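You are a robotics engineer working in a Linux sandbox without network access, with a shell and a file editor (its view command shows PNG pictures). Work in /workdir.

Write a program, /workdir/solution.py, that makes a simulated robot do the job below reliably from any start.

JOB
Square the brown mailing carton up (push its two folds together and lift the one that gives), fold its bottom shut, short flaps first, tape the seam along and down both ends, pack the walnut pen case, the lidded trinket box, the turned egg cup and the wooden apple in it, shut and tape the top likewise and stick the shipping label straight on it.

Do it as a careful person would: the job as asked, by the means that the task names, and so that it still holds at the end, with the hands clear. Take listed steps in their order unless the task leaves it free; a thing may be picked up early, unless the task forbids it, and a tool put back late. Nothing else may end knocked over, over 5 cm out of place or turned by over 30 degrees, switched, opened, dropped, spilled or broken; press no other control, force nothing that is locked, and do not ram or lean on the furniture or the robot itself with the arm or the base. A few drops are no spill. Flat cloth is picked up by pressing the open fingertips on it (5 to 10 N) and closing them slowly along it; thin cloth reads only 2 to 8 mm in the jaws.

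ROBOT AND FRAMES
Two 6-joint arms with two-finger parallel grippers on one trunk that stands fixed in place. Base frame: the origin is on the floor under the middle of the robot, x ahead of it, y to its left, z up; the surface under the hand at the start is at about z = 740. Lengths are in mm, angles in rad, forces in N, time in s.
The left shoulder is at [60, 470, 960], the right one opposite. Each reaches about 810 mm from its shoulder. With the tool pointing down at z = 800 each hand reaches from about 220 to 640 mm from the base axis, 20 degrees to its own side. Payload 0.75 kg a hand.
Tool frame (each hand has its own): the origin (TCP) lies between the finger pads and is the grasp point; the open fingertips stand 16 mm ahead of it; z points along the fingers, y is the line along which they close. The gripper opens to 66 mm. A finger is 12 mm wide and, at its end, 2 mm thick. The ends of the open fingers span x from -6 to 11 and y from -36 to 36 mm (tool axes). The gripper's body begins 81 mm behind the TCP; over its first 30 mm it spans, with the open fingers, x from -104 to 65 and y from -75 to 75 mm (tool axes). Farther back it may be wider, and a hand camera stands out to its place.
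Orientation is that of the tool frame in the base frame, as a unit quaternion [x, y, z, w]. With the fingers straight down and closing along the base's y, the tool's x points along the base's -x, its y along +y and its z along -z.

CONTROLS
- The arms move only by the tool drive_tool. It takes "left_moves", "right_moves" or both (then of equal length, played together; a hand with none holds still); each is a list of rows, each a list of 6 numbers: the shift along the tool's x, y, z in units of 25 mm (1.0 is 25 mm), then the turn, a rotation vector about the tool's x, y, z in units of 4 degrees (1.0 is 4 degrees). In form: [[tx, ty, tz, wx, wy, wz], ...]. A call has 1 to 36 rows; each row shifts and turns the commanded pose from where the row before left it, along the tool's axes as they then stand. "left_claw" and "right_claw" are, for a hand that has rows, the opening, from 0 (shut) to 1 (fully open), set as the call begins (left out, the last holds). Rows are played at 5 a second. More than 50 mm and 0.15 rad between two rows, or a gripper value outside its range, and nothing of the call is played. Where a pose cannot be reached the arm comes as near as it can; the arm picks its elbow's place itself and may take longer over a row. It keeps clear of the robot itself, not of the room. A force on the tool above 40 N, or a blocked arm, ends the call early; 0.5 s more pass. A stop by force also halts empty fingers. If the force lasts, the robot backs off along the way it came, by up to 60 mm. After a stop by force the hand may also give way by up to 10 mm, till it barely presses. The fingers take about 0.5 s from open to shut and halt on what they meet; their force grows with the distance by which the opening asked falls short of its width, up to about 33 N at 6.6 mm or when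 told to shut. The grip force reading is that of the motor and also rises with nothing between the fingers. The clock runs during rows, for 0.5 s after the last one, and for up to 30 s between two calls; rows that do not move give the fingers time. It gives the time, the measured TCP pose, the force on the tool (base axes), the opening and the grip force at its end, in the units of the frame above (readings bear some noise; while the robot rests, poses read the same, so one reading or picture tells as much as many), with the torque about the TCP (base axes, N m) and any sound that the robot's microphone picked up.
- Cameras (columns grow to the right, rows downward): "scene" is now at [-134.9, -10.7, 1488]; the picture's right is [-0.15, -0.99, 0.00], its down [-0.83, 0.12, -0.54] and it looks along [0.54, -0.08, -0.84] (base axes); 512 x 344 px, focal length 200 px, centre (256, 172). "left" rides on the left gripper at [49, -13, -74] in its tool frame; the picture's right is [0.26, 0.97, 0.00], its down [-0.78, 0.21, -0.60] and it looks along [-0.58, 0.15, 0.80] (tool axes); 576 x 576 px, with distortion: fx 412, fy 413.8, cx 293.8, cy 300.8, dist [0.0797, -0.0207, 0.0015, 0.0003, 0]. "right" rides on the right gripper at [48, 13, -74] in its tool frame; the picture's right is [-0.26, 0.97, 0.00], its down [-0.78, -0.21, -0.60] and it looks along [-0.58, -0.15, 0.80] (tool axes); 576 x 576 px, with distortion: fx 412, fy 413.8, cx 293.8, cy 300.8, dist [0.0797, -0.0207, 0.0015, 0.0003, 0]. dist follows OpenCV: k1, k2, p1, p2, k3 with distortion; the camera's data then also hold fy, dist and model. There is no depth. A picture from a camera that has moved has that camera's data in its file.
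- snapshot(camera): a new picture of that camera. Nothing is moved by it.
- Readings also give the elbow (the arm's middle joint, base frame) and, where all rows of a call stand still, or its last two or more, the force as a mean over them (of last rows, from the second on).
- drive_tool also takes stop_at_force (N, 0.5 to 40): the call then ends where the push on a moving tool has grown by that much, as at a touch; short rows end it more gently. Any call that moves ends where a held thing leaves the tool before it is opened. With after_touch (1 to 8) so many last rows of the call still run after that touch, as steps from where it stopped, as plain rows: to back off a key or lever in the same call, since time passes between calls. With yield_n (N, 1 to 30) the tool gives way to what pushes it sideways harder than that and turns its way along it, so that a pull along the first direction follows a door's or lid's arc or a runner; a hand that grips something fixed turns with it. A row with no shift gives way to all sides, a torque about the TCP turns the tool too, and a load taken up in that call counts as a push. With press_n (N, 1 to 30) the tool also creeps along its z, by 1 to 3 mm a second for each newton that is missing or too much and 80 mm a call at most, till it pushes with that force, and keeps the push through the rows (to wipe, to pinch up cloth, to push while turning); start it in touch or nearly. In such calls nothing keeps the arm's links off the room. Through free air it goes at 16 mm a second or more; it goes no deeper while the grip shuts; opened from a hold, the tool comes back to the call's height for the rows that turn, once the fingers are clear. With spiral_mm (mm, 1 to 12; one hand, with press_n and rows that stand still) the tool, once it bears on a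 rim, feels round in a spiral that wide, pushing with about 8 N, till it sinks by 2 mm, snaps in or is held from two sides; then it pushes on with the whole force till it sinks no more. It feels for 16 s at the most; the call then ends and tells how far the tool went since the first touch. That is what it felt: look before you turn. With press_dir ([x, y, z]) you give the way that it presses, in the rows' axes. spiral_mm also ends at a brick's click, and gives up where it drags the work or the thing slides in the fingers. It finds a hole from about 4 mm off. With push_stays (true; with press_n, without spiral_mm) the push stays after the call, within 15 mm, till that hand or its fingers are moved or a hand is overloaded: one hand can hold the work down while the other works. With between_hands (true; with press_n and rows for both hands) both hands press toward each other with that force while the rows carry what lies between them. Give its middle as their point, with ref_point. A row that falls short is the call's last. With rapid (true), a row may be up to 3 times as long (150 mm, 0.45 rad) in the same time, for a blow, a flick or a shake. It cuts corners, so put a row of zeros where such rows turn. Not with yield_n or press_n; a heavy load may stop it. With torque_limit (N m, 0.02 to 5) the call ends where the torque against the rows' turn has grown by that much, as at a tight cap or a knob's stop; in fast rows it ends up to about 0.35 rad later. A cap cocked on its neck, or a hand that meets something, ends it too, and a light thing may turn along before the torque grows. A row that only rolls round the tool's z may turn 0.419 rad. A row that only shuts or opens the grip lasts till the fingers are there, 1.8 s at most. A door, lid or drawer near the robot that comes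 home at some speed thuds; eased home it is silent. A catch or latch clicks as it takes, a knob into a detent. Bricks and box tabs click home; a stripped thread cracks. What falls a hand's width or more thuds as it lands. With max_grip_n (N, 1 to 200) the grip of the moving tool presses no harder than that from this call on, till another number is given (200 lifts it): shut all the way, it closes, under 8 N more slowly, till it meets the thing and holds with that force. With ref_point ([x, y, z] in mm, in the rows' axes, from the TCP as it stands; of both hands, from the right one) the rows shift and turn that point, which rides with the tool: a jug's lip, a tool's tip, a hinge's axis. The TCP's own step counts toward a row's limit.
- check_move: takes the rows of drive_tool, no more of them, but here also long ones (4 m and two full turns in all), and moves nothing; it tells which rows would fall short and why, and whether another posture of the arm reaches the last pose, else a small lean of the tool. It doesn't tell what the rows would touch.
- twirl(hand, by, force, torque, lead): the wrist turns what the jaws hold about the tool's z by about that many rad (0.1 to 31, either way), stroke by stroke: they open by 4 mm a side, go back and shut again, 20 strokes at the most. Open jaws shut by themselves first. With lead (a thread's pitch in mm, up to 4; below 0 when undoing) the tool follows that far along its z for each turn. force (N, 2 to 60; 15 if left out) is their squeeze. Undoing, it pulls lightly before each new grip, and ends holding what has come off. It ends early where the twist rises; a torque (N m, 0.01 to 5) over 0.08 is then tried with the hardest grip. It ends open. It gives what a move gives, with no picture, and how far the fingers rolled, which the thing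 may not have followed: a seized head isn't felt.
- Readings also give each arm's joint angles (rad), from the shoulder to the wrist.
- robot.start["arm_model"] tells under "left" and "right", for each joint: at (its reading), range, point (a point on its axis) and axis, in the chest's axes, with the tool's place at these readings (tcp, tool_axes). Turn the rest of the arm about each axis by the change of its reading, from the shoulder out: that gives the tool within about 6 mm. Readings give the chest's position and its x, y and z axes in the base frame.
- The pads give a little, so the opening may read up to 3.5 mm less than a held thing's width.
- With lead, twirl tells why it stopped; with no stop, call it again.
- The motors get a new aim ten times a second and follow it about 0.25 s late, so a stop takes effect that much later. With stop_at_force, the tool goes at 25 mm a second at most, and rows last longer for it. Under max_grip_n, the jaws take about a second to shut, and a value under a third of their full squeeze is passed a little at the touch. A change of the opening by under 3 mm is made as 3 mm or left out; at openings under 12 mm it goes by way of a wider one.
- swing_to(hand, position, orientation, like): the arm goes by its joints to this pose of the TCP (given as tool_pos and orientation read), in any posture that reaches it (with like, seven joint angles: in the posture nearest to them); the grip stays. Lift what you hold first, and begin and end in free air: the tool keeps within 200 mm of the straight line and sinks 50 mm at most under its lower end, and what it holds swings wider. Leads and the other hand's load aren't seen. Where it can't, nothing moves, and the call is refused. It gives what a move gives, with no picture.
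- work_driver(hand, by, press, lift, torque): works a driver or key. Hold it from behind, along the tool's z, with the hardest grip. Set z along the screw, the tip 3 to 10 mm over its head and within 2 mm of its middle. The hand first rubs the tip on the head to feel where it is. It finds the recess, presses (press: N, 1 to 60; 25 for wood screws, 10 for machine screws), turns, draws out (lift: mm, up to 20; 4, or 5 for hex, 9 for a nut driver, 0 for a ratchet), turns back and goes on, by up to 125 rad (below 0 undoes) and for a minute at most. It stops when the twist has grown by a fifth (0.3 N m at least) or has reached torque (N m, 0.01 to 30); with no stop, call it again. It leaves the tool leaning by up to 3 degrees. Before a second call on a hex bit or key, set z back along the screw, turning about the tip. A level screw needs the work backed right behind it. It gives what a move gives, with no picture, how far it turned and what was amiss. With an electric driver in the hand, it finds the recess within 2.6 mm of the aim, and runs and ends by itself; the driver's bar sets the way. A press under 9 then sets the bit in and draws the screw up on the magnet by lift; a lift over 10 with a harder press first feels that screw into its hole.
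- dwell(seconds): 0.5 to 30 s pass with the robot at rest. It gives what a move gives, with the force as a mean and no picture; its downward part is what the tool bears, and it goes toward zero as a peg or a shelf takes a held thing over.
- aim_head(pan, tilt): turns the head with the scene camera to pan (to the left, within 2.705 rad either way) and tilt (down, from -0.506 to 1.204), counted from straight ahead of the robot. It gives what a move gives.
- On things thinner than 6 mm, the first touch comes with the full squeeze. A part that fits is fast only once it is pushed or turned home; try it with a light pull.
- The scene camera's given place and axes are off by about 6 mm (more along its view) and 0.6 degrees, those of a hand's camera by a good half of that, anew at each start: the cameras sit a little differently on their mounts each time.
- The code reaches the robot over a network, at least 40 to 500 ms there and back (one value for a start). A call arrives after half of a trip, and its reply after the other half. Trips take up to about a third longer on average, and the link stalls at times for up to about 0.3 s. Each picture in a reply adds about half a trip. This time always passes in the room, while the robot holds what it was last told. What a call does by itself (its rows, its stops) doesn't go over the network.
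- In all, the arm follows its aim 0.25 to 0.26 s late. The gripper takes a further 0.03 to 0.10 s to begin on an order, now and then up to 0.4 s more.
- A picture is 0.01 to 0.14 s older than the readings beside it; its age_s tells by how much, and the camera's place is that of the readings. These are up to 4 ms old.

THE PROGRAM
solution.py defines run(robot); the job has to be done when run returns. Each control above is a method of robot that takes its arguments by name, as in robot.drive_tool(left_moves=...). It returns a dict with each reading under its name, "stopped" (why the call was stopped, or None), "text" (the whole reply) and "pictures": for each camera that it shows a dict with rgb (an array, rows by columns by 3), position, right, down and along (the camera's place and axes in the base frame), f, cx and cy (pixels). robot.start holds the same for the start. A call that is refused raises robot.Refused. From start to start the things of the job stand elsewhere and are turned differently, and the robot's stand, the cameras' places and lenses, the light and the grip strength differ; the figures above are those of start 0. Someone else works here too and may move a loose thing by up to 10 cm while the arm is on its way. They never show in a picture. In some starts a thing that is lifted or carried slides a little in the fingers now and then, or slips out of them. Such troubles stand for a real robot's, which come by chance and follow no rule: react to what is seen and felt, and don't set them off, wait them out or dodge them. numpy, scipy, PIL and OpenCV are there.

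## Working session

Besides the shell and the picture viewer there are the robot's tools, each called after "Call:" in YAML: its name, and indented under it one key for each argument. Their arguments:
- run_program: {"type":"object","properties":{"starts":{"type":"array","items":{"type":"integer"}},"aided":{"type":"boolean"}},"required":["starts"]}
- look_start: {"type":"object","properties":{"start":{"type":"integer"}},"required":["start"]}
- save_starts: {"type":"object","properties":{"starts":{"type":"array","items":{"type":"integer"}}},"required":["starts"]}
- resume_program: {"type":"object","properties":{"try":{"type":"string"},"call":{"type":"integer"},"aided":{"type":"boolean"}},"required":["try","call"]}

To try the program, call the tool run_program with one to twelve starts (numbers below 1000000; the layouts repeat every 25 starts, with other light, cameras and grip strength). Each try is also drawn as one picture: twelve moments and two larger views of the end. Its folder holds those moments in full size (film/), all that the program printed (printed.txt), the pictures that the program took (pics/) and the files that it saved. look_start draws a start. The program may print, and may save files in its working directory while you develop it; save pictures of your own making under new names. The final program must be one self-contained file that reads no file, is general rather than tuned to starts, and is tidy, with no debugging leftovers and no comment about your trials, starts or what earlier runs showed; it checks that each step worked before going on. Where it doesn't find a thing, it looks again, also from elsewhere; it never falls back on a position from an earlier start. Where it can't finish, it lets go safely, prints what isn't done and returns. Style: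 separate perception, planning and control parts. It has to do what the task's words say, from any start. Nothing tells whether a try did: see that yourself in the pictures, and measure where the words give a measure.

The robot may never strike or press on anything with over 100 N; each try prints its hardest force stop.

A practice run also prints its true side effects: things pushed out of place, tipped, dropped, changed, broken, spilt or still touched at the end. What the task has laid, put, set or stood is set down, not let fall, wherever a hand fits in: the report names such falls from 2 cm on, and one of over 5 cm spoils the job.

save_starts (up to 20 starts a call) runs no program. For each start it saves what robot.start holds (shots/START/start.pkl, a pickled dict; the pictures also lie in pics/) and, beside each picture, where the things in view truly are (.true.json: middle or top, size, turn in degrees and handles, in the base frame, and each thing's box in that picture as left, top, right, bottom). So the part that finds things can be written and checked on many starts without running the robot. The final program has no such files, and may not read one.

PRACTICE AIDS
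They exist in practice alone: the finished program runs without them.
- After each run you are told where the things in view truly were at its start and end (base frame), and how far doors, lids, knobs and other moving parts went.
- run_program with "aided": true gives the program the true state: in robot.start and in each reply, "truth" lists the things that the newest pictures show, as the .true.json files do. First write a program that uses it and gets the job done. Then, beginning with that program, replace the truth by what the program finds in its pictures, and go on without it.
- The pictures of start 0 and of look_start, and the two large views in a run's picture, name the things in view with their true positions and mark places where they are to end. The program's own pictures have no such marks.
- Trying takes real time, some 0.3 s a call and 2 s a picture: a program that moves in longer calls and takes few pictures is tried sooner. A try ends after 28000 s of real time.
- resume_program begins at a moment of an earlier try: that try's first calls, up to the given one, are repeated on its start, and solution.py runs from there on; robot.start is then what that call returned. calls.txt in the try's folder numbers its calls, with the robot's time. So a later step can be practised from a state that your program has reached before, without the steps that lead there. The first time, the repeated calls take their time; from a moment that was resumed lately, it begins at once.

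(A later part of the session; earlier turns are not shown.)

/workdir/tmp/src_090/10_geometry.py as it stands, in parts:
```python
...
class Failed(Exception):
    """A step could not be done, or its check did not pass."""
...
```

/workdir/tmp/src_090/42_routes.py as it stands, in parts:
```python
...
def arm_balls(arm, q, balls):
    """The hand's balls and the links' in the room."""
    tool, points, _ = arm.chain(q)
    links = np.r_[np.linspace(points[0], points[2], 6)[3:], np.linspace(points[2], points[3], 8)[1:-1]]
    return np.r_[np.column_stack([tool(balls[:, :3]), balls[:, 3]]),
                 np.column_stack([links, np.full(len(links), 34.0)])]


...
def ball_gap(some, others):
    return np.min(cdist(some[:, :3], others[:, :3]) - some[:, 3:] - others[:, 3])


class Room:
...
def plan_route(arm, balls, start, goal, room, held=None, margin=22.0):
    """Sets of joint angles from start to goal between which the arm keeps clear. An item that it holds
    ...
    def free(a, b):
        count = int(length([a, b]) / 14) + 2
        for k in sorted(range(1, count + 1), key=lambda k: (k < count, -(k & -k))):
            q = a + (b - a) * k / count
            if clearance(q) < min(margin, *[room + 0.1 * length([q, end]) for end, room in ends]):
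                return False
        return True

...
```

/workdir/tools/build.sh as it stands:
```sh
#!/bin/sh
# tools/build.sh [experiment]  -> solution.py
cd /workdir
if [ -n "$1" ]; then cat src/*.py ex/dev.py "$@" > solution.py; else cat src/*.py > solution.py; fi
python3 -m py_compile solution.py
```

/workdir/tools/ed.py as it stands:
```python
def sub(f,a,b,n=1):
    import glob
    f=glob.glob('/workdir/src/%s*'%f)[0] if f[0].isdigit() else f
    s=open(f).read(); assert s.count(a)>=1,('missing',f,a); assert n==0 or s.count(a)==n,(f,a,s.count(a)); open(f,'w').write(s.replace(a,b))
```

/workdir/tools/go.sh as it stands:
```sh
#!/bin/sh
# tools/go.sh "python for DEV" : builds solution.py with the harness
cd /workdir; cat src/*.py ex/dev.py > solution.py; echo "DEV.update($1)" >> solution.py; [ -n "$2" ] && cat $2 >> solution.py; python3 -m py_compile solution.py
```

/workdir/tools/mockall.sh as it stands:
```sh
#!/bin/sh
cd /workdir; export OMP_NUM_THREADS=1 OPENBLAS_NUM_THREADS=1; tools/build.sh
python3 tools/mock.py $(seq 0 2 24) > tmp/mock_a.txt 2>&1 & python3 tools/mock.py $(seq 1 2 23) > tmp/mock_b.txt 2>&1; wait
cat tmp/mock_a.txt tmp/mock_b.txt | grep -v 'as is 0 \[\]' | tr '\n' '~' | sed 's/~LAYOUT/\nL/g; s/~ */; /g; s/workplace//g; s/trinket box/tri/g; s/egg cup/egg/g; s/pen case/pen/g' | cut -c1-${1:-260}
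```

```bash
cd /workdir && cat > tmp/e.py <<'E'
import sys; sys.path.append('tools')
from ed import sub
sub('46','(90, 80, 70, 60, 40, 30)','(90, 80, 70, 60)')
sub('42','''    if free(start, goal):
''','''    if ball_gap(arm_balls(arm, goal, balls), room.other) < -6:
        raise Failed(f"the {arm.name} arm's place is taken by the other one")
    if free(start, goal):
''')
E
python3 tmp/e.py; grep -c "plan_route(" src/*.py | grep -v ":0"; grep -a "PRINT Trouble" runs/08[2-5]*/log.txt runs/09*/log.txt | grep -a "flat carton well\|torn\|isn't on all\|along the seam\|can't pass" | sed 's/runs.//; s/.log.txt//; s/PRINT Trouble with the step//' | cut -c1-100 | awk -F: '{k=$1 $3; if(!(k in c)){o[++n]=k; l[k]=$0}; c[k]++} END{for(i=1;i<=n;i++)print c[o[i]],l[o[i]]}'; tools/mockall.sh 110 | tail -12
```

```text
src/42_routes.py:1
src/60_cell.py:1
1 082_start79:917  'tape the top': the tape isn't on all of the seam.
1 082_start82:920  'tape the top': the tape has torn.
1 082_start94:531  'tape the bottom': the tape isn't on all of the seam.
1 082_start95:377  'tape the bottom': the roller doesn't run along the seam.
1 082_start95:1011  'tape the top': the tape isn't on all of the seam.
7 083_start105:1014  'tape the top': the tape has torn.
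1 083_start110:1117  'tape the top': the tape isn't on all of the seam.
1 084_start104:485  'tape the bottom': the tape isn't on all of the seam.
1 084_start113:994  'tape the top': the tape isn't on all of the seam.
4 085_start139:49  'look round': the hands' cameras don't show the flat carton well.
1 091_start150:929  'tape the top': the tape isn't on all of the seam.
3 091_start156:223  'make room': the right arm can't pass [505. 123. 767.].
2 091_start156:309  'make room': the right arm can't pass [504. 122. 767.].
1 091_start156:429  'make room': the right arm can't pass [505. 124. 767.].
1 091_start158:421  'tape the bottom': the roller doesn't run along the seam.
1 091_start158:1035  'tape the top': the tape isn't on all of the seam.
1 091_start161:1027  'tape the top': the tape has torn.
2 092_start170:455  'tape the bottom': the tape isn't on all of the seam.
1 092_start171:497  'tape the bottom': the tape isn't on all of the seam.
1 092_start171:670  'tape the bottom': the roller doesn't run along the seam.
L 1;  [(409, -176, -87)] ['tri', 'apple', 'pen', 'egg'] 7s; items []; HIT arms -1 fold_flaps:2829<stepper:56; 
L 3;  [(370, -106, -80), (390, -140, -80)] ['tape gun', 'apple', 'pen', 'egg'] 9s; items []; HIT arms -1 fold_
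L 5;  [(393, -197, -82)] ['tri', 'apple', 'pen'] 4s; items []; HIT arms -1 fold_flaps:2829<stepper:56; OK call
L 7;  [(385, -261, -84), (390, -200, -84)] ['tri', 'apple', 'pen', 'egg'] 7s; items []; HIT arms -1 fold_flaps
L 9;  [(390, -170, -95)] ['tri', 'apple', 'egg'] 5s; items []; HIT arms -1 fold_flaps:2829<stepper:56; OK call
L 11;  [(417, -290, -80), (402, -200, -80)] ['tri', 'apple', 'pen', 'egg'] 6s; items []; HIT arms -1 fold_flap
L 13;  [(402, -140, -94)] ['tri', 'apple', 'egg'] 3s; rake (6, 52, -55); rake (6, 52, -55); items []; HIT arms
L 15;  [(382, -118, -90)] ['tri', 'apple', 'pen', 'egg'] 4s; items []; HIT arms -1 fold_flaps:2829<stepper:56;
L 17;  as is 0 ['tri', 'apple', 'pen'] 1s; items []; HIT arms -1 fold_flaps:2829<stepper:56; OK calls 625 pics
L 19;  [(414, -200, -82)] ['tri', 'egg'] 1s; rake (26, 45, -55); rake (26, 45, -55); items []; HIT arms -1 fol
L 21;  as is 0 ['tri', 'apple', 'egg'] 1s; items []; HIT arms -1 fold_flaps:2829<stepper:56; OK calls 625 pics
L 23;  [(392, -139, -91), (402, -110, -91)] ['apple', 'pen', 'egg'] 3s; items []; HIT arms -1 fold_flaps:2829<
```

```bash
cd /workdir && cat tools/mockall.sh | tail -4; cat tmp/m[01ab].txt 2>/dev/null | grep -c "OK calls"; grep -h FAILED tmp/m[01ab].txt; cat src/66_taping.py
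```

```text
#!/bin/sh
cd /workdir; export OMP_NUM_THREADS=1 OPENBLAS_NUM_THREADS=1; tools/build.sh
python3 tools/mock.py $(seq 0 2 24) > tmp/mock_a.txt 2>&1 & python3 tools/mock.py $(seq 1 2 23) > tmp/mock_b.txt 2>&1; wait
cat tmp/mock_a.txt tmp/mock_b.txt | grep -v 'as is 0 \[\]' | tr '\n' '~' | sed 's/~LAYOUT/\nL/g; s/~ */; /g; s/workplace//g; s/trinket box/tri/g; s/egg cup/egg/g; s/pen case/pen/g' | cut -c1-${1:-260}
0
  FAILED pack the pen case : the pen case doesn't get into the carton @ stepper:56 > <lambda>:3085 > pack:2521
  FAILED stand it bottom up : there is no room or reach to stand the carton up @ stepper:56 > <lambda>:3079 > stand_up:2632 > standing_up:1460 > way:1413
  FAILED pack the pen case : the pen case doesn't get into the carton @ stepper:56 > <lambda>:3085 > pack:2521
# ======================================================================================
# The job: tape and label
# ======================================================================================


class TapeRun:
    """One strip of tape, laid by the right hand with the gun while the left presses on the flaps.
    A stage of it is the roller's x and z in the carton's frame, and the rise of the gun's handle.
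    The gun is heard to rip for every few centimetres that stick, and to snap where the tape parts."""

    OUT, TOP = END + ROLLER_RADIUS, LID + ROLLER_RADIUS

    def __init__(self, cell):
        self.cell, self.body, self.hand = cell, cell.body, cell.right
        cell.begin(cell.planner().taping(cell.carton))
        self.carton = cell.track()
        cell.has_slid(self.hand, 3)
        grip = self.hand.held[1].inverse()
        if (np.linalg.norm(grip(FINGERTIP * Z) - GUN_GRIP(FINGERTIP * Z)) > 10 or grip.apart(GUN_GRIP)[1] > 20 * DEG
                or self.hand.gap > GUN.width + 5.5):
            raise Failed("the tape gun has slid in the fingers")
        self.way = cell.planner().taping(self.carton, grip)
        self.far_rise, self.near_rise, self.grip = self.way.detail
        self.ahead, self.across = -self.carton.pose.R[:, 0], self.carton.pose.R[:, 1]
        self.hand.point = self.hand.held[1](ROLLER)
        self.offset = np.zeros(3)    # what the roller's place reads more than it is felt to be
        self.snug = self.hand.gap

    @property
    def twist(self):
        """How far the gun has turned about the tool's z, its handle prying the fingers open."""
        hand, tool = self.hand, self.hand.pose
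        torque = np.cross(tool.R @ hand.held[1](GUN_CENTRE), -hand.load * Z) - np.cross(tool.R @ hand.point, hand.push)
        return np.sign(torque @ tool.R[:, 2]) * 5 * DEG * np.clip(hand.gap - self.snug, 0, 4)

    @property
    def give(self):
        """How far the roller has yielded by that."""
        return self.hand.pose.R @ np.cross(self.twist * Z, self.hand.point) @ self.carton.pose.R

    @property
    def roller(self):
        return self.carton.pose.inverse()(self.hand.pose(self.hand.point)) + self.give - self.offset

    def feel(self, at, axis=0, most=16):
        """Notes that the face on which the roller is pressed puts it at that place on the axis."""
        offset = self.offset[axis] + self.roller[axis] - at
        if abs(offset) > most + 6 and self.cell.has_slid(self.hand, 22):
            raise Failed("the tape gun has slid in the fingers")
        self.offset[axis] = np.clip(offset, -most, most)

    def roll(self, stages, press=None):
        """Goes through stages, pressing the roller on with press. Returns what was heard."""
        mark = len(self.body.sounds)
        way = np.zeros(3) if press is None else unit(press) @ self.carton.pose.R
        for x, z, rise in stages:
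            self.snug = min(self.snug, self.hand.gap)
            x, _, z = np.array([x, 0, z]) + self.offset - self.give * (1 - np.abs(way))
            pose = roller_pose(self.carton, x, z, rise - max(self.twist / DEG, 0)) @ self.grip
            self.hand.lean_in(12, 12, press)
            self.body.move({self.hand: pose}, 60, rows=2)
        return self.body.sounds[mark:]

    def ease(self, stage):
        """Goes to a stage with no push but what it takes to stay over the seam."""
        push = self.hand.push @ self.across * self.across
        pose = roller_pose(self.carton, stage[0] + self.offset[0], *stage[1:]) @ self.grip
        self.body.move({self.hand: pose}, 50, rows=2, pushes={self.hand: push})

    def up_far_wall(self):
        out, rise, left = self.OUT, self.far_rise, self.cell.left
        self.body.press({left: left.push * [1, 1, 0] - 16 * Z}, 2)
        for force in (6, 8, 10):
            self.roll([(out + 10, 8, rise - 15), (out + 6, 6, rise), (out + 4, 4, rise)])
            self.roll([(out, 4, rise)], 0.6 * force * self.ahead)
            self.feel(out)
            self.roll([(out, 4, rise)], force * self.ahead)
            self.feel(out)
            if "rip" in self.roll([(out, z, rise) for z in (8, 19, 30)], force * self.ahead):
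                return
            self.ease((out + 12, 25, rise))
        raise Failed("the tape doesn't catch")

    def over_far_edge(self):
        """Lifts the roller over the ends of the long flaps, on which it would hook."""
        out, top, rise = self.OUT, self.TOP, min(self.far_rise - 5, 142)
        self.roll([(out, 38, rise), (out, 45, rise)], 5.5 * self.ahead)
        self.roll([(out, 46, 128)], 1.5 * self.ahead)
        self.feel(out)
        for x in (92, 82):
            self.ease((out + 3, top + 14, 112))
            self.roll([(out - 8, top + 14, 104), (x, top + 13, 96), (x, top + 9, 92)])
            self.roll([(x, top, 90)], -4 * Z)
            self.roll([(x - 4, top, 90)], -8 * Z)
            if self.roller[0] < 100 and self.roller[2] > top - 12:
                return
        raise Failed("the roller doesn't get over the edge")

    def along_seam(self):
        body, left, force = self.body, self.cell.left, 9.5
        body.move({left: left.aim.shifted(30 * Z)}, 40, pushes={left: 0 * Z})
        aside = self.cell.planner().holding_aside(self.carton)
        self.cell.begin(aside)
        body.move({left: aside[1]}, 40)
        body.press({left: -18 * Z}, 4)
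        for x, rise in ((85, 78), (82, 68), (68, 68)):
            self.feel(self.TOP, 2, 11)
            self.roll([(x, self.TOP, rise)], -force * Z)
        for x, rise in zip(range(38, -91, -32), (68, 68, 68, 64, 58)):
            self.offset[0] /= 2    # it was felt with the gun turned far from this
            self.feel(self.TOP, 2, 11)
            force += 1.5 * ("rip" not in self.roll([(x, self.TOP, rise)], -force * Z))
            if force > 13 or self.roller[0] > x + 20:
                raise Failed("the roller doesn't run along the seam")

    def at_near_wall(self, z, off=0):
        return -self.OUT - off, z, near_wall_rise(self.near_rise, z)

    def over_near_edge(self):
        """Rolls on till the roller is felt to drop, and brings it to the wall below the edge."""
        level = max(self.roller[2], self.TOP - 3)
        for x in range(-100, -150, -7):
            self.roll([(x, self.TOP - 1, 44)], -5.5 * Z)
            if x < -105 and self.roller[2] < level - 7:
                break
        self.offset = X * min(x + self.offset[0] + self.OUT - 6, 0)
        self.ease(self.at_near_wall(45, 4))
        self.roll([self.at_near_wall(43, 3)])
        self.roll([self.at_near_wall(41)], -2.5 * self.ahead)

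    def down_near_wall(self):
        """Rolls down, never back, as the pull of the tape keeps the gun from twisting."""
        z, force, heard = 41, 4.8, ""
        while z > 3:
            self.feel(-self.OUT)
            z = max(min(z - 6.5, self.roller[2] - 3), 3)
            heard += self.roll([self.at_near_wall(z)], -force * self.ahead)
            force = min(force + 1.4 * ("rip" not in heard and z < 30), 8)

    def cut(self):
        """Tilts the blade into the tape, and draws the gun away."""
        for (z, force), angle in itertools.product(((4, 3.5), (16, 5), (28, 6)), (41, 49, 56, 62, 68)):
            if self.roll([(-self.OUT, z, angle)], -force * self.ahead).endswith("snap"):
                break
        self.body.move({self.hand: self.way[-1]}, 30, pushes={self.hand: 0 * Z})
        if not self.body.sounds.endswith("snap"):
            raise Failed("the blade doesn't cut the tape")

    def lay(self):
        """Lays the strip. False if it has parted on the way."""
        body, left = self.body, self.cell.left
        self.up_far_wall()
        body.sounds = ""
        self.over_far_edge()
        self.along_seam()
        self.over_near_edge()
        whole = "snap" not in body.sounds
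        self.down_near_wall()
        self.cut()
        self.hand.point = np.zeros(3)
        body.move({self.hand: self.way[-1].shifted(60 * Z)}, 50)
        body.press({left: 0 * Z}, 2)
        body.move({left: left.retreat(90)})
        return whole


def check_tape(cell):
    """Looks at the seam from both ends. Glare may hide the tape on top from one of them. The roller
    can be pressed harder on the far end, so a near end that is still bare is to become the far one."""
    cell.park()
    carton, seam, ends = cell.track(), [], []
    for end, hand in ((-1, cell.left), (1, cell.right)):
        outward, across = end * carton.pose.R[:, 0], carton.pose.R[:, 1]
        directions = [outward + up * Z + side * across for up in (1.0, 1.5) for side in (0, -0.4, 0.4)]
        view = cell.look_at([hand], carton.pose([end * (END - 15), 0, LID]), 280, directions) or cell.eyes.view()
        cell.park(hand)
        seam.append(taped_share(view, carton, [[x, 0, LID] for x in range(-95, 100, 10)]))
        ends.append(taped_share(view, carton, [[end * END, 0, z] for z in range(16, 44, 5)]))
    if ends[0] < 0.7 <= ends[1]:
        cell.carton = carton.reversed()
    if min(max(seam), *ends) < 0.7:
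        raise Failed("the tape isn't on all of the seam")


def take_label(cell):
    """Peels the label off its feeder, and holds it over the carton."""
    body = cell.body
    cell.park()
    cell.track()
    cell.seek(["label"])
    hand, (way,) = cell.approach("label", lambda: [cell.planner(["label"]).peeling(cell.things["label"], cell.carton)])
    body.settle(hand)
    body.arrive(hand, way[1], 40)
    body.claw(0, hand)
    if hand.gap > 3:
        raise Failed("the fingers have caught the feeder")
    body.move({hand: way[2]}, 20)
    body.move({hand: way[3]}, 40)
    hand.held, pose = ("peeled label", way.detail.inverse()), cell.things["label"]
    cell.begin(cell.planner().stickings(hand.arm, way.detail, cell.carton)[0][1])
    left_behind = find_on_table(cell.eyes.view(), THINGS["label"].looks, 2 * np.pi, pose)
    if left_behind and left_behind.apart(pose)[0] < 12:
        hand.held = None
        raise Failed("the fingers missed the label")


def stick_label(cell):
    """Lays the label along the seam, and lets go of it once the other hand presses on its far end."""
    body, hand = cell.body, cell.left if cell.left.held else cell.right
    if not hand.held:
        return
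    plans = cell.planner().stickings(hand.arm, hand.held[1].inverse(), cell.track())
    if not plans:
        raise Failed("there is no room or reach to lay the label")
    _, lay, press = plans[0]
    cell.begin(lay)
    body.settle(hand)
    body.move({hand: lay[1:-1]}, 20)
    cell.label, hand.held = lay.detail, None
    body.settle(hand)
    presser = cell.begin(press)
    dab(body, presser, press[1])
    body.claw(lay.gap, hand)
    body.move({hand: hand.aim.shifted(lay.detail.R @ [-25, 0, 2])}, 15)
    body.move({hand: hand.retreat(70)})
    body.move({presser: press[0]}, 30, pushes={presser: 0 * Z})


def dab(body, hand, pose):
    """Presses the fingertips down at pose."""
    body.move({hand: pose.shifted(24 * Z)}, 60)
    body.move({hand: pose.shifted(2 * Z)}, 30)
    body.bear_down(hand, 6)


def smooth_label(cell):
    """Looks where the label lies, presses all of it down, and checks that it is straight."""
    body = cell.body
    for look in (True, False):
        cell.park()
        view = cell.look_at(cell.free_hands(), cell.label.p, 260, [Z, Z - 0.4 * X, Z - X]) or cell.eyes.view()
        seen = find_on_table(view, {"white": [LABEL.corners + (cell.label.p[2] - TABLE) * Z]}, np.pi,
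                             on_table(*cell.label.p[:2], cell.label.yaw))
        if not seen:
            raise Failed("the label isn't on the carton")
        cell.label = Pose([*seen.p[:2], cell.label.p[2]], seen.R)
        if look:
            way = cell.planner().smoothing(cell.label)
            hand = cell.alone(way)
            for pose in way[1:]:
                dab(body, hand, pose)
                body.move({hand: pose.shifted(24 * Z)}, 30, pushes={hand: 0 * Z})
            body.move({hand: hand.retreat(80)})
    cell.park()
    if abs(wrap(cell.label.yaw - cell.carton.pose.yaw, np.pi)) > 8 * DEG:
        raise Failed("the label is askew")
```

```bash
cd /workdir && cat tmp/mock_[ab].txt | grep -c "OK calls"; grep -h FAILED tmp/mock_[ab].txt; cp -r src tmp/src_095; tools/go.sh "tries=12"
```

```text
25
```

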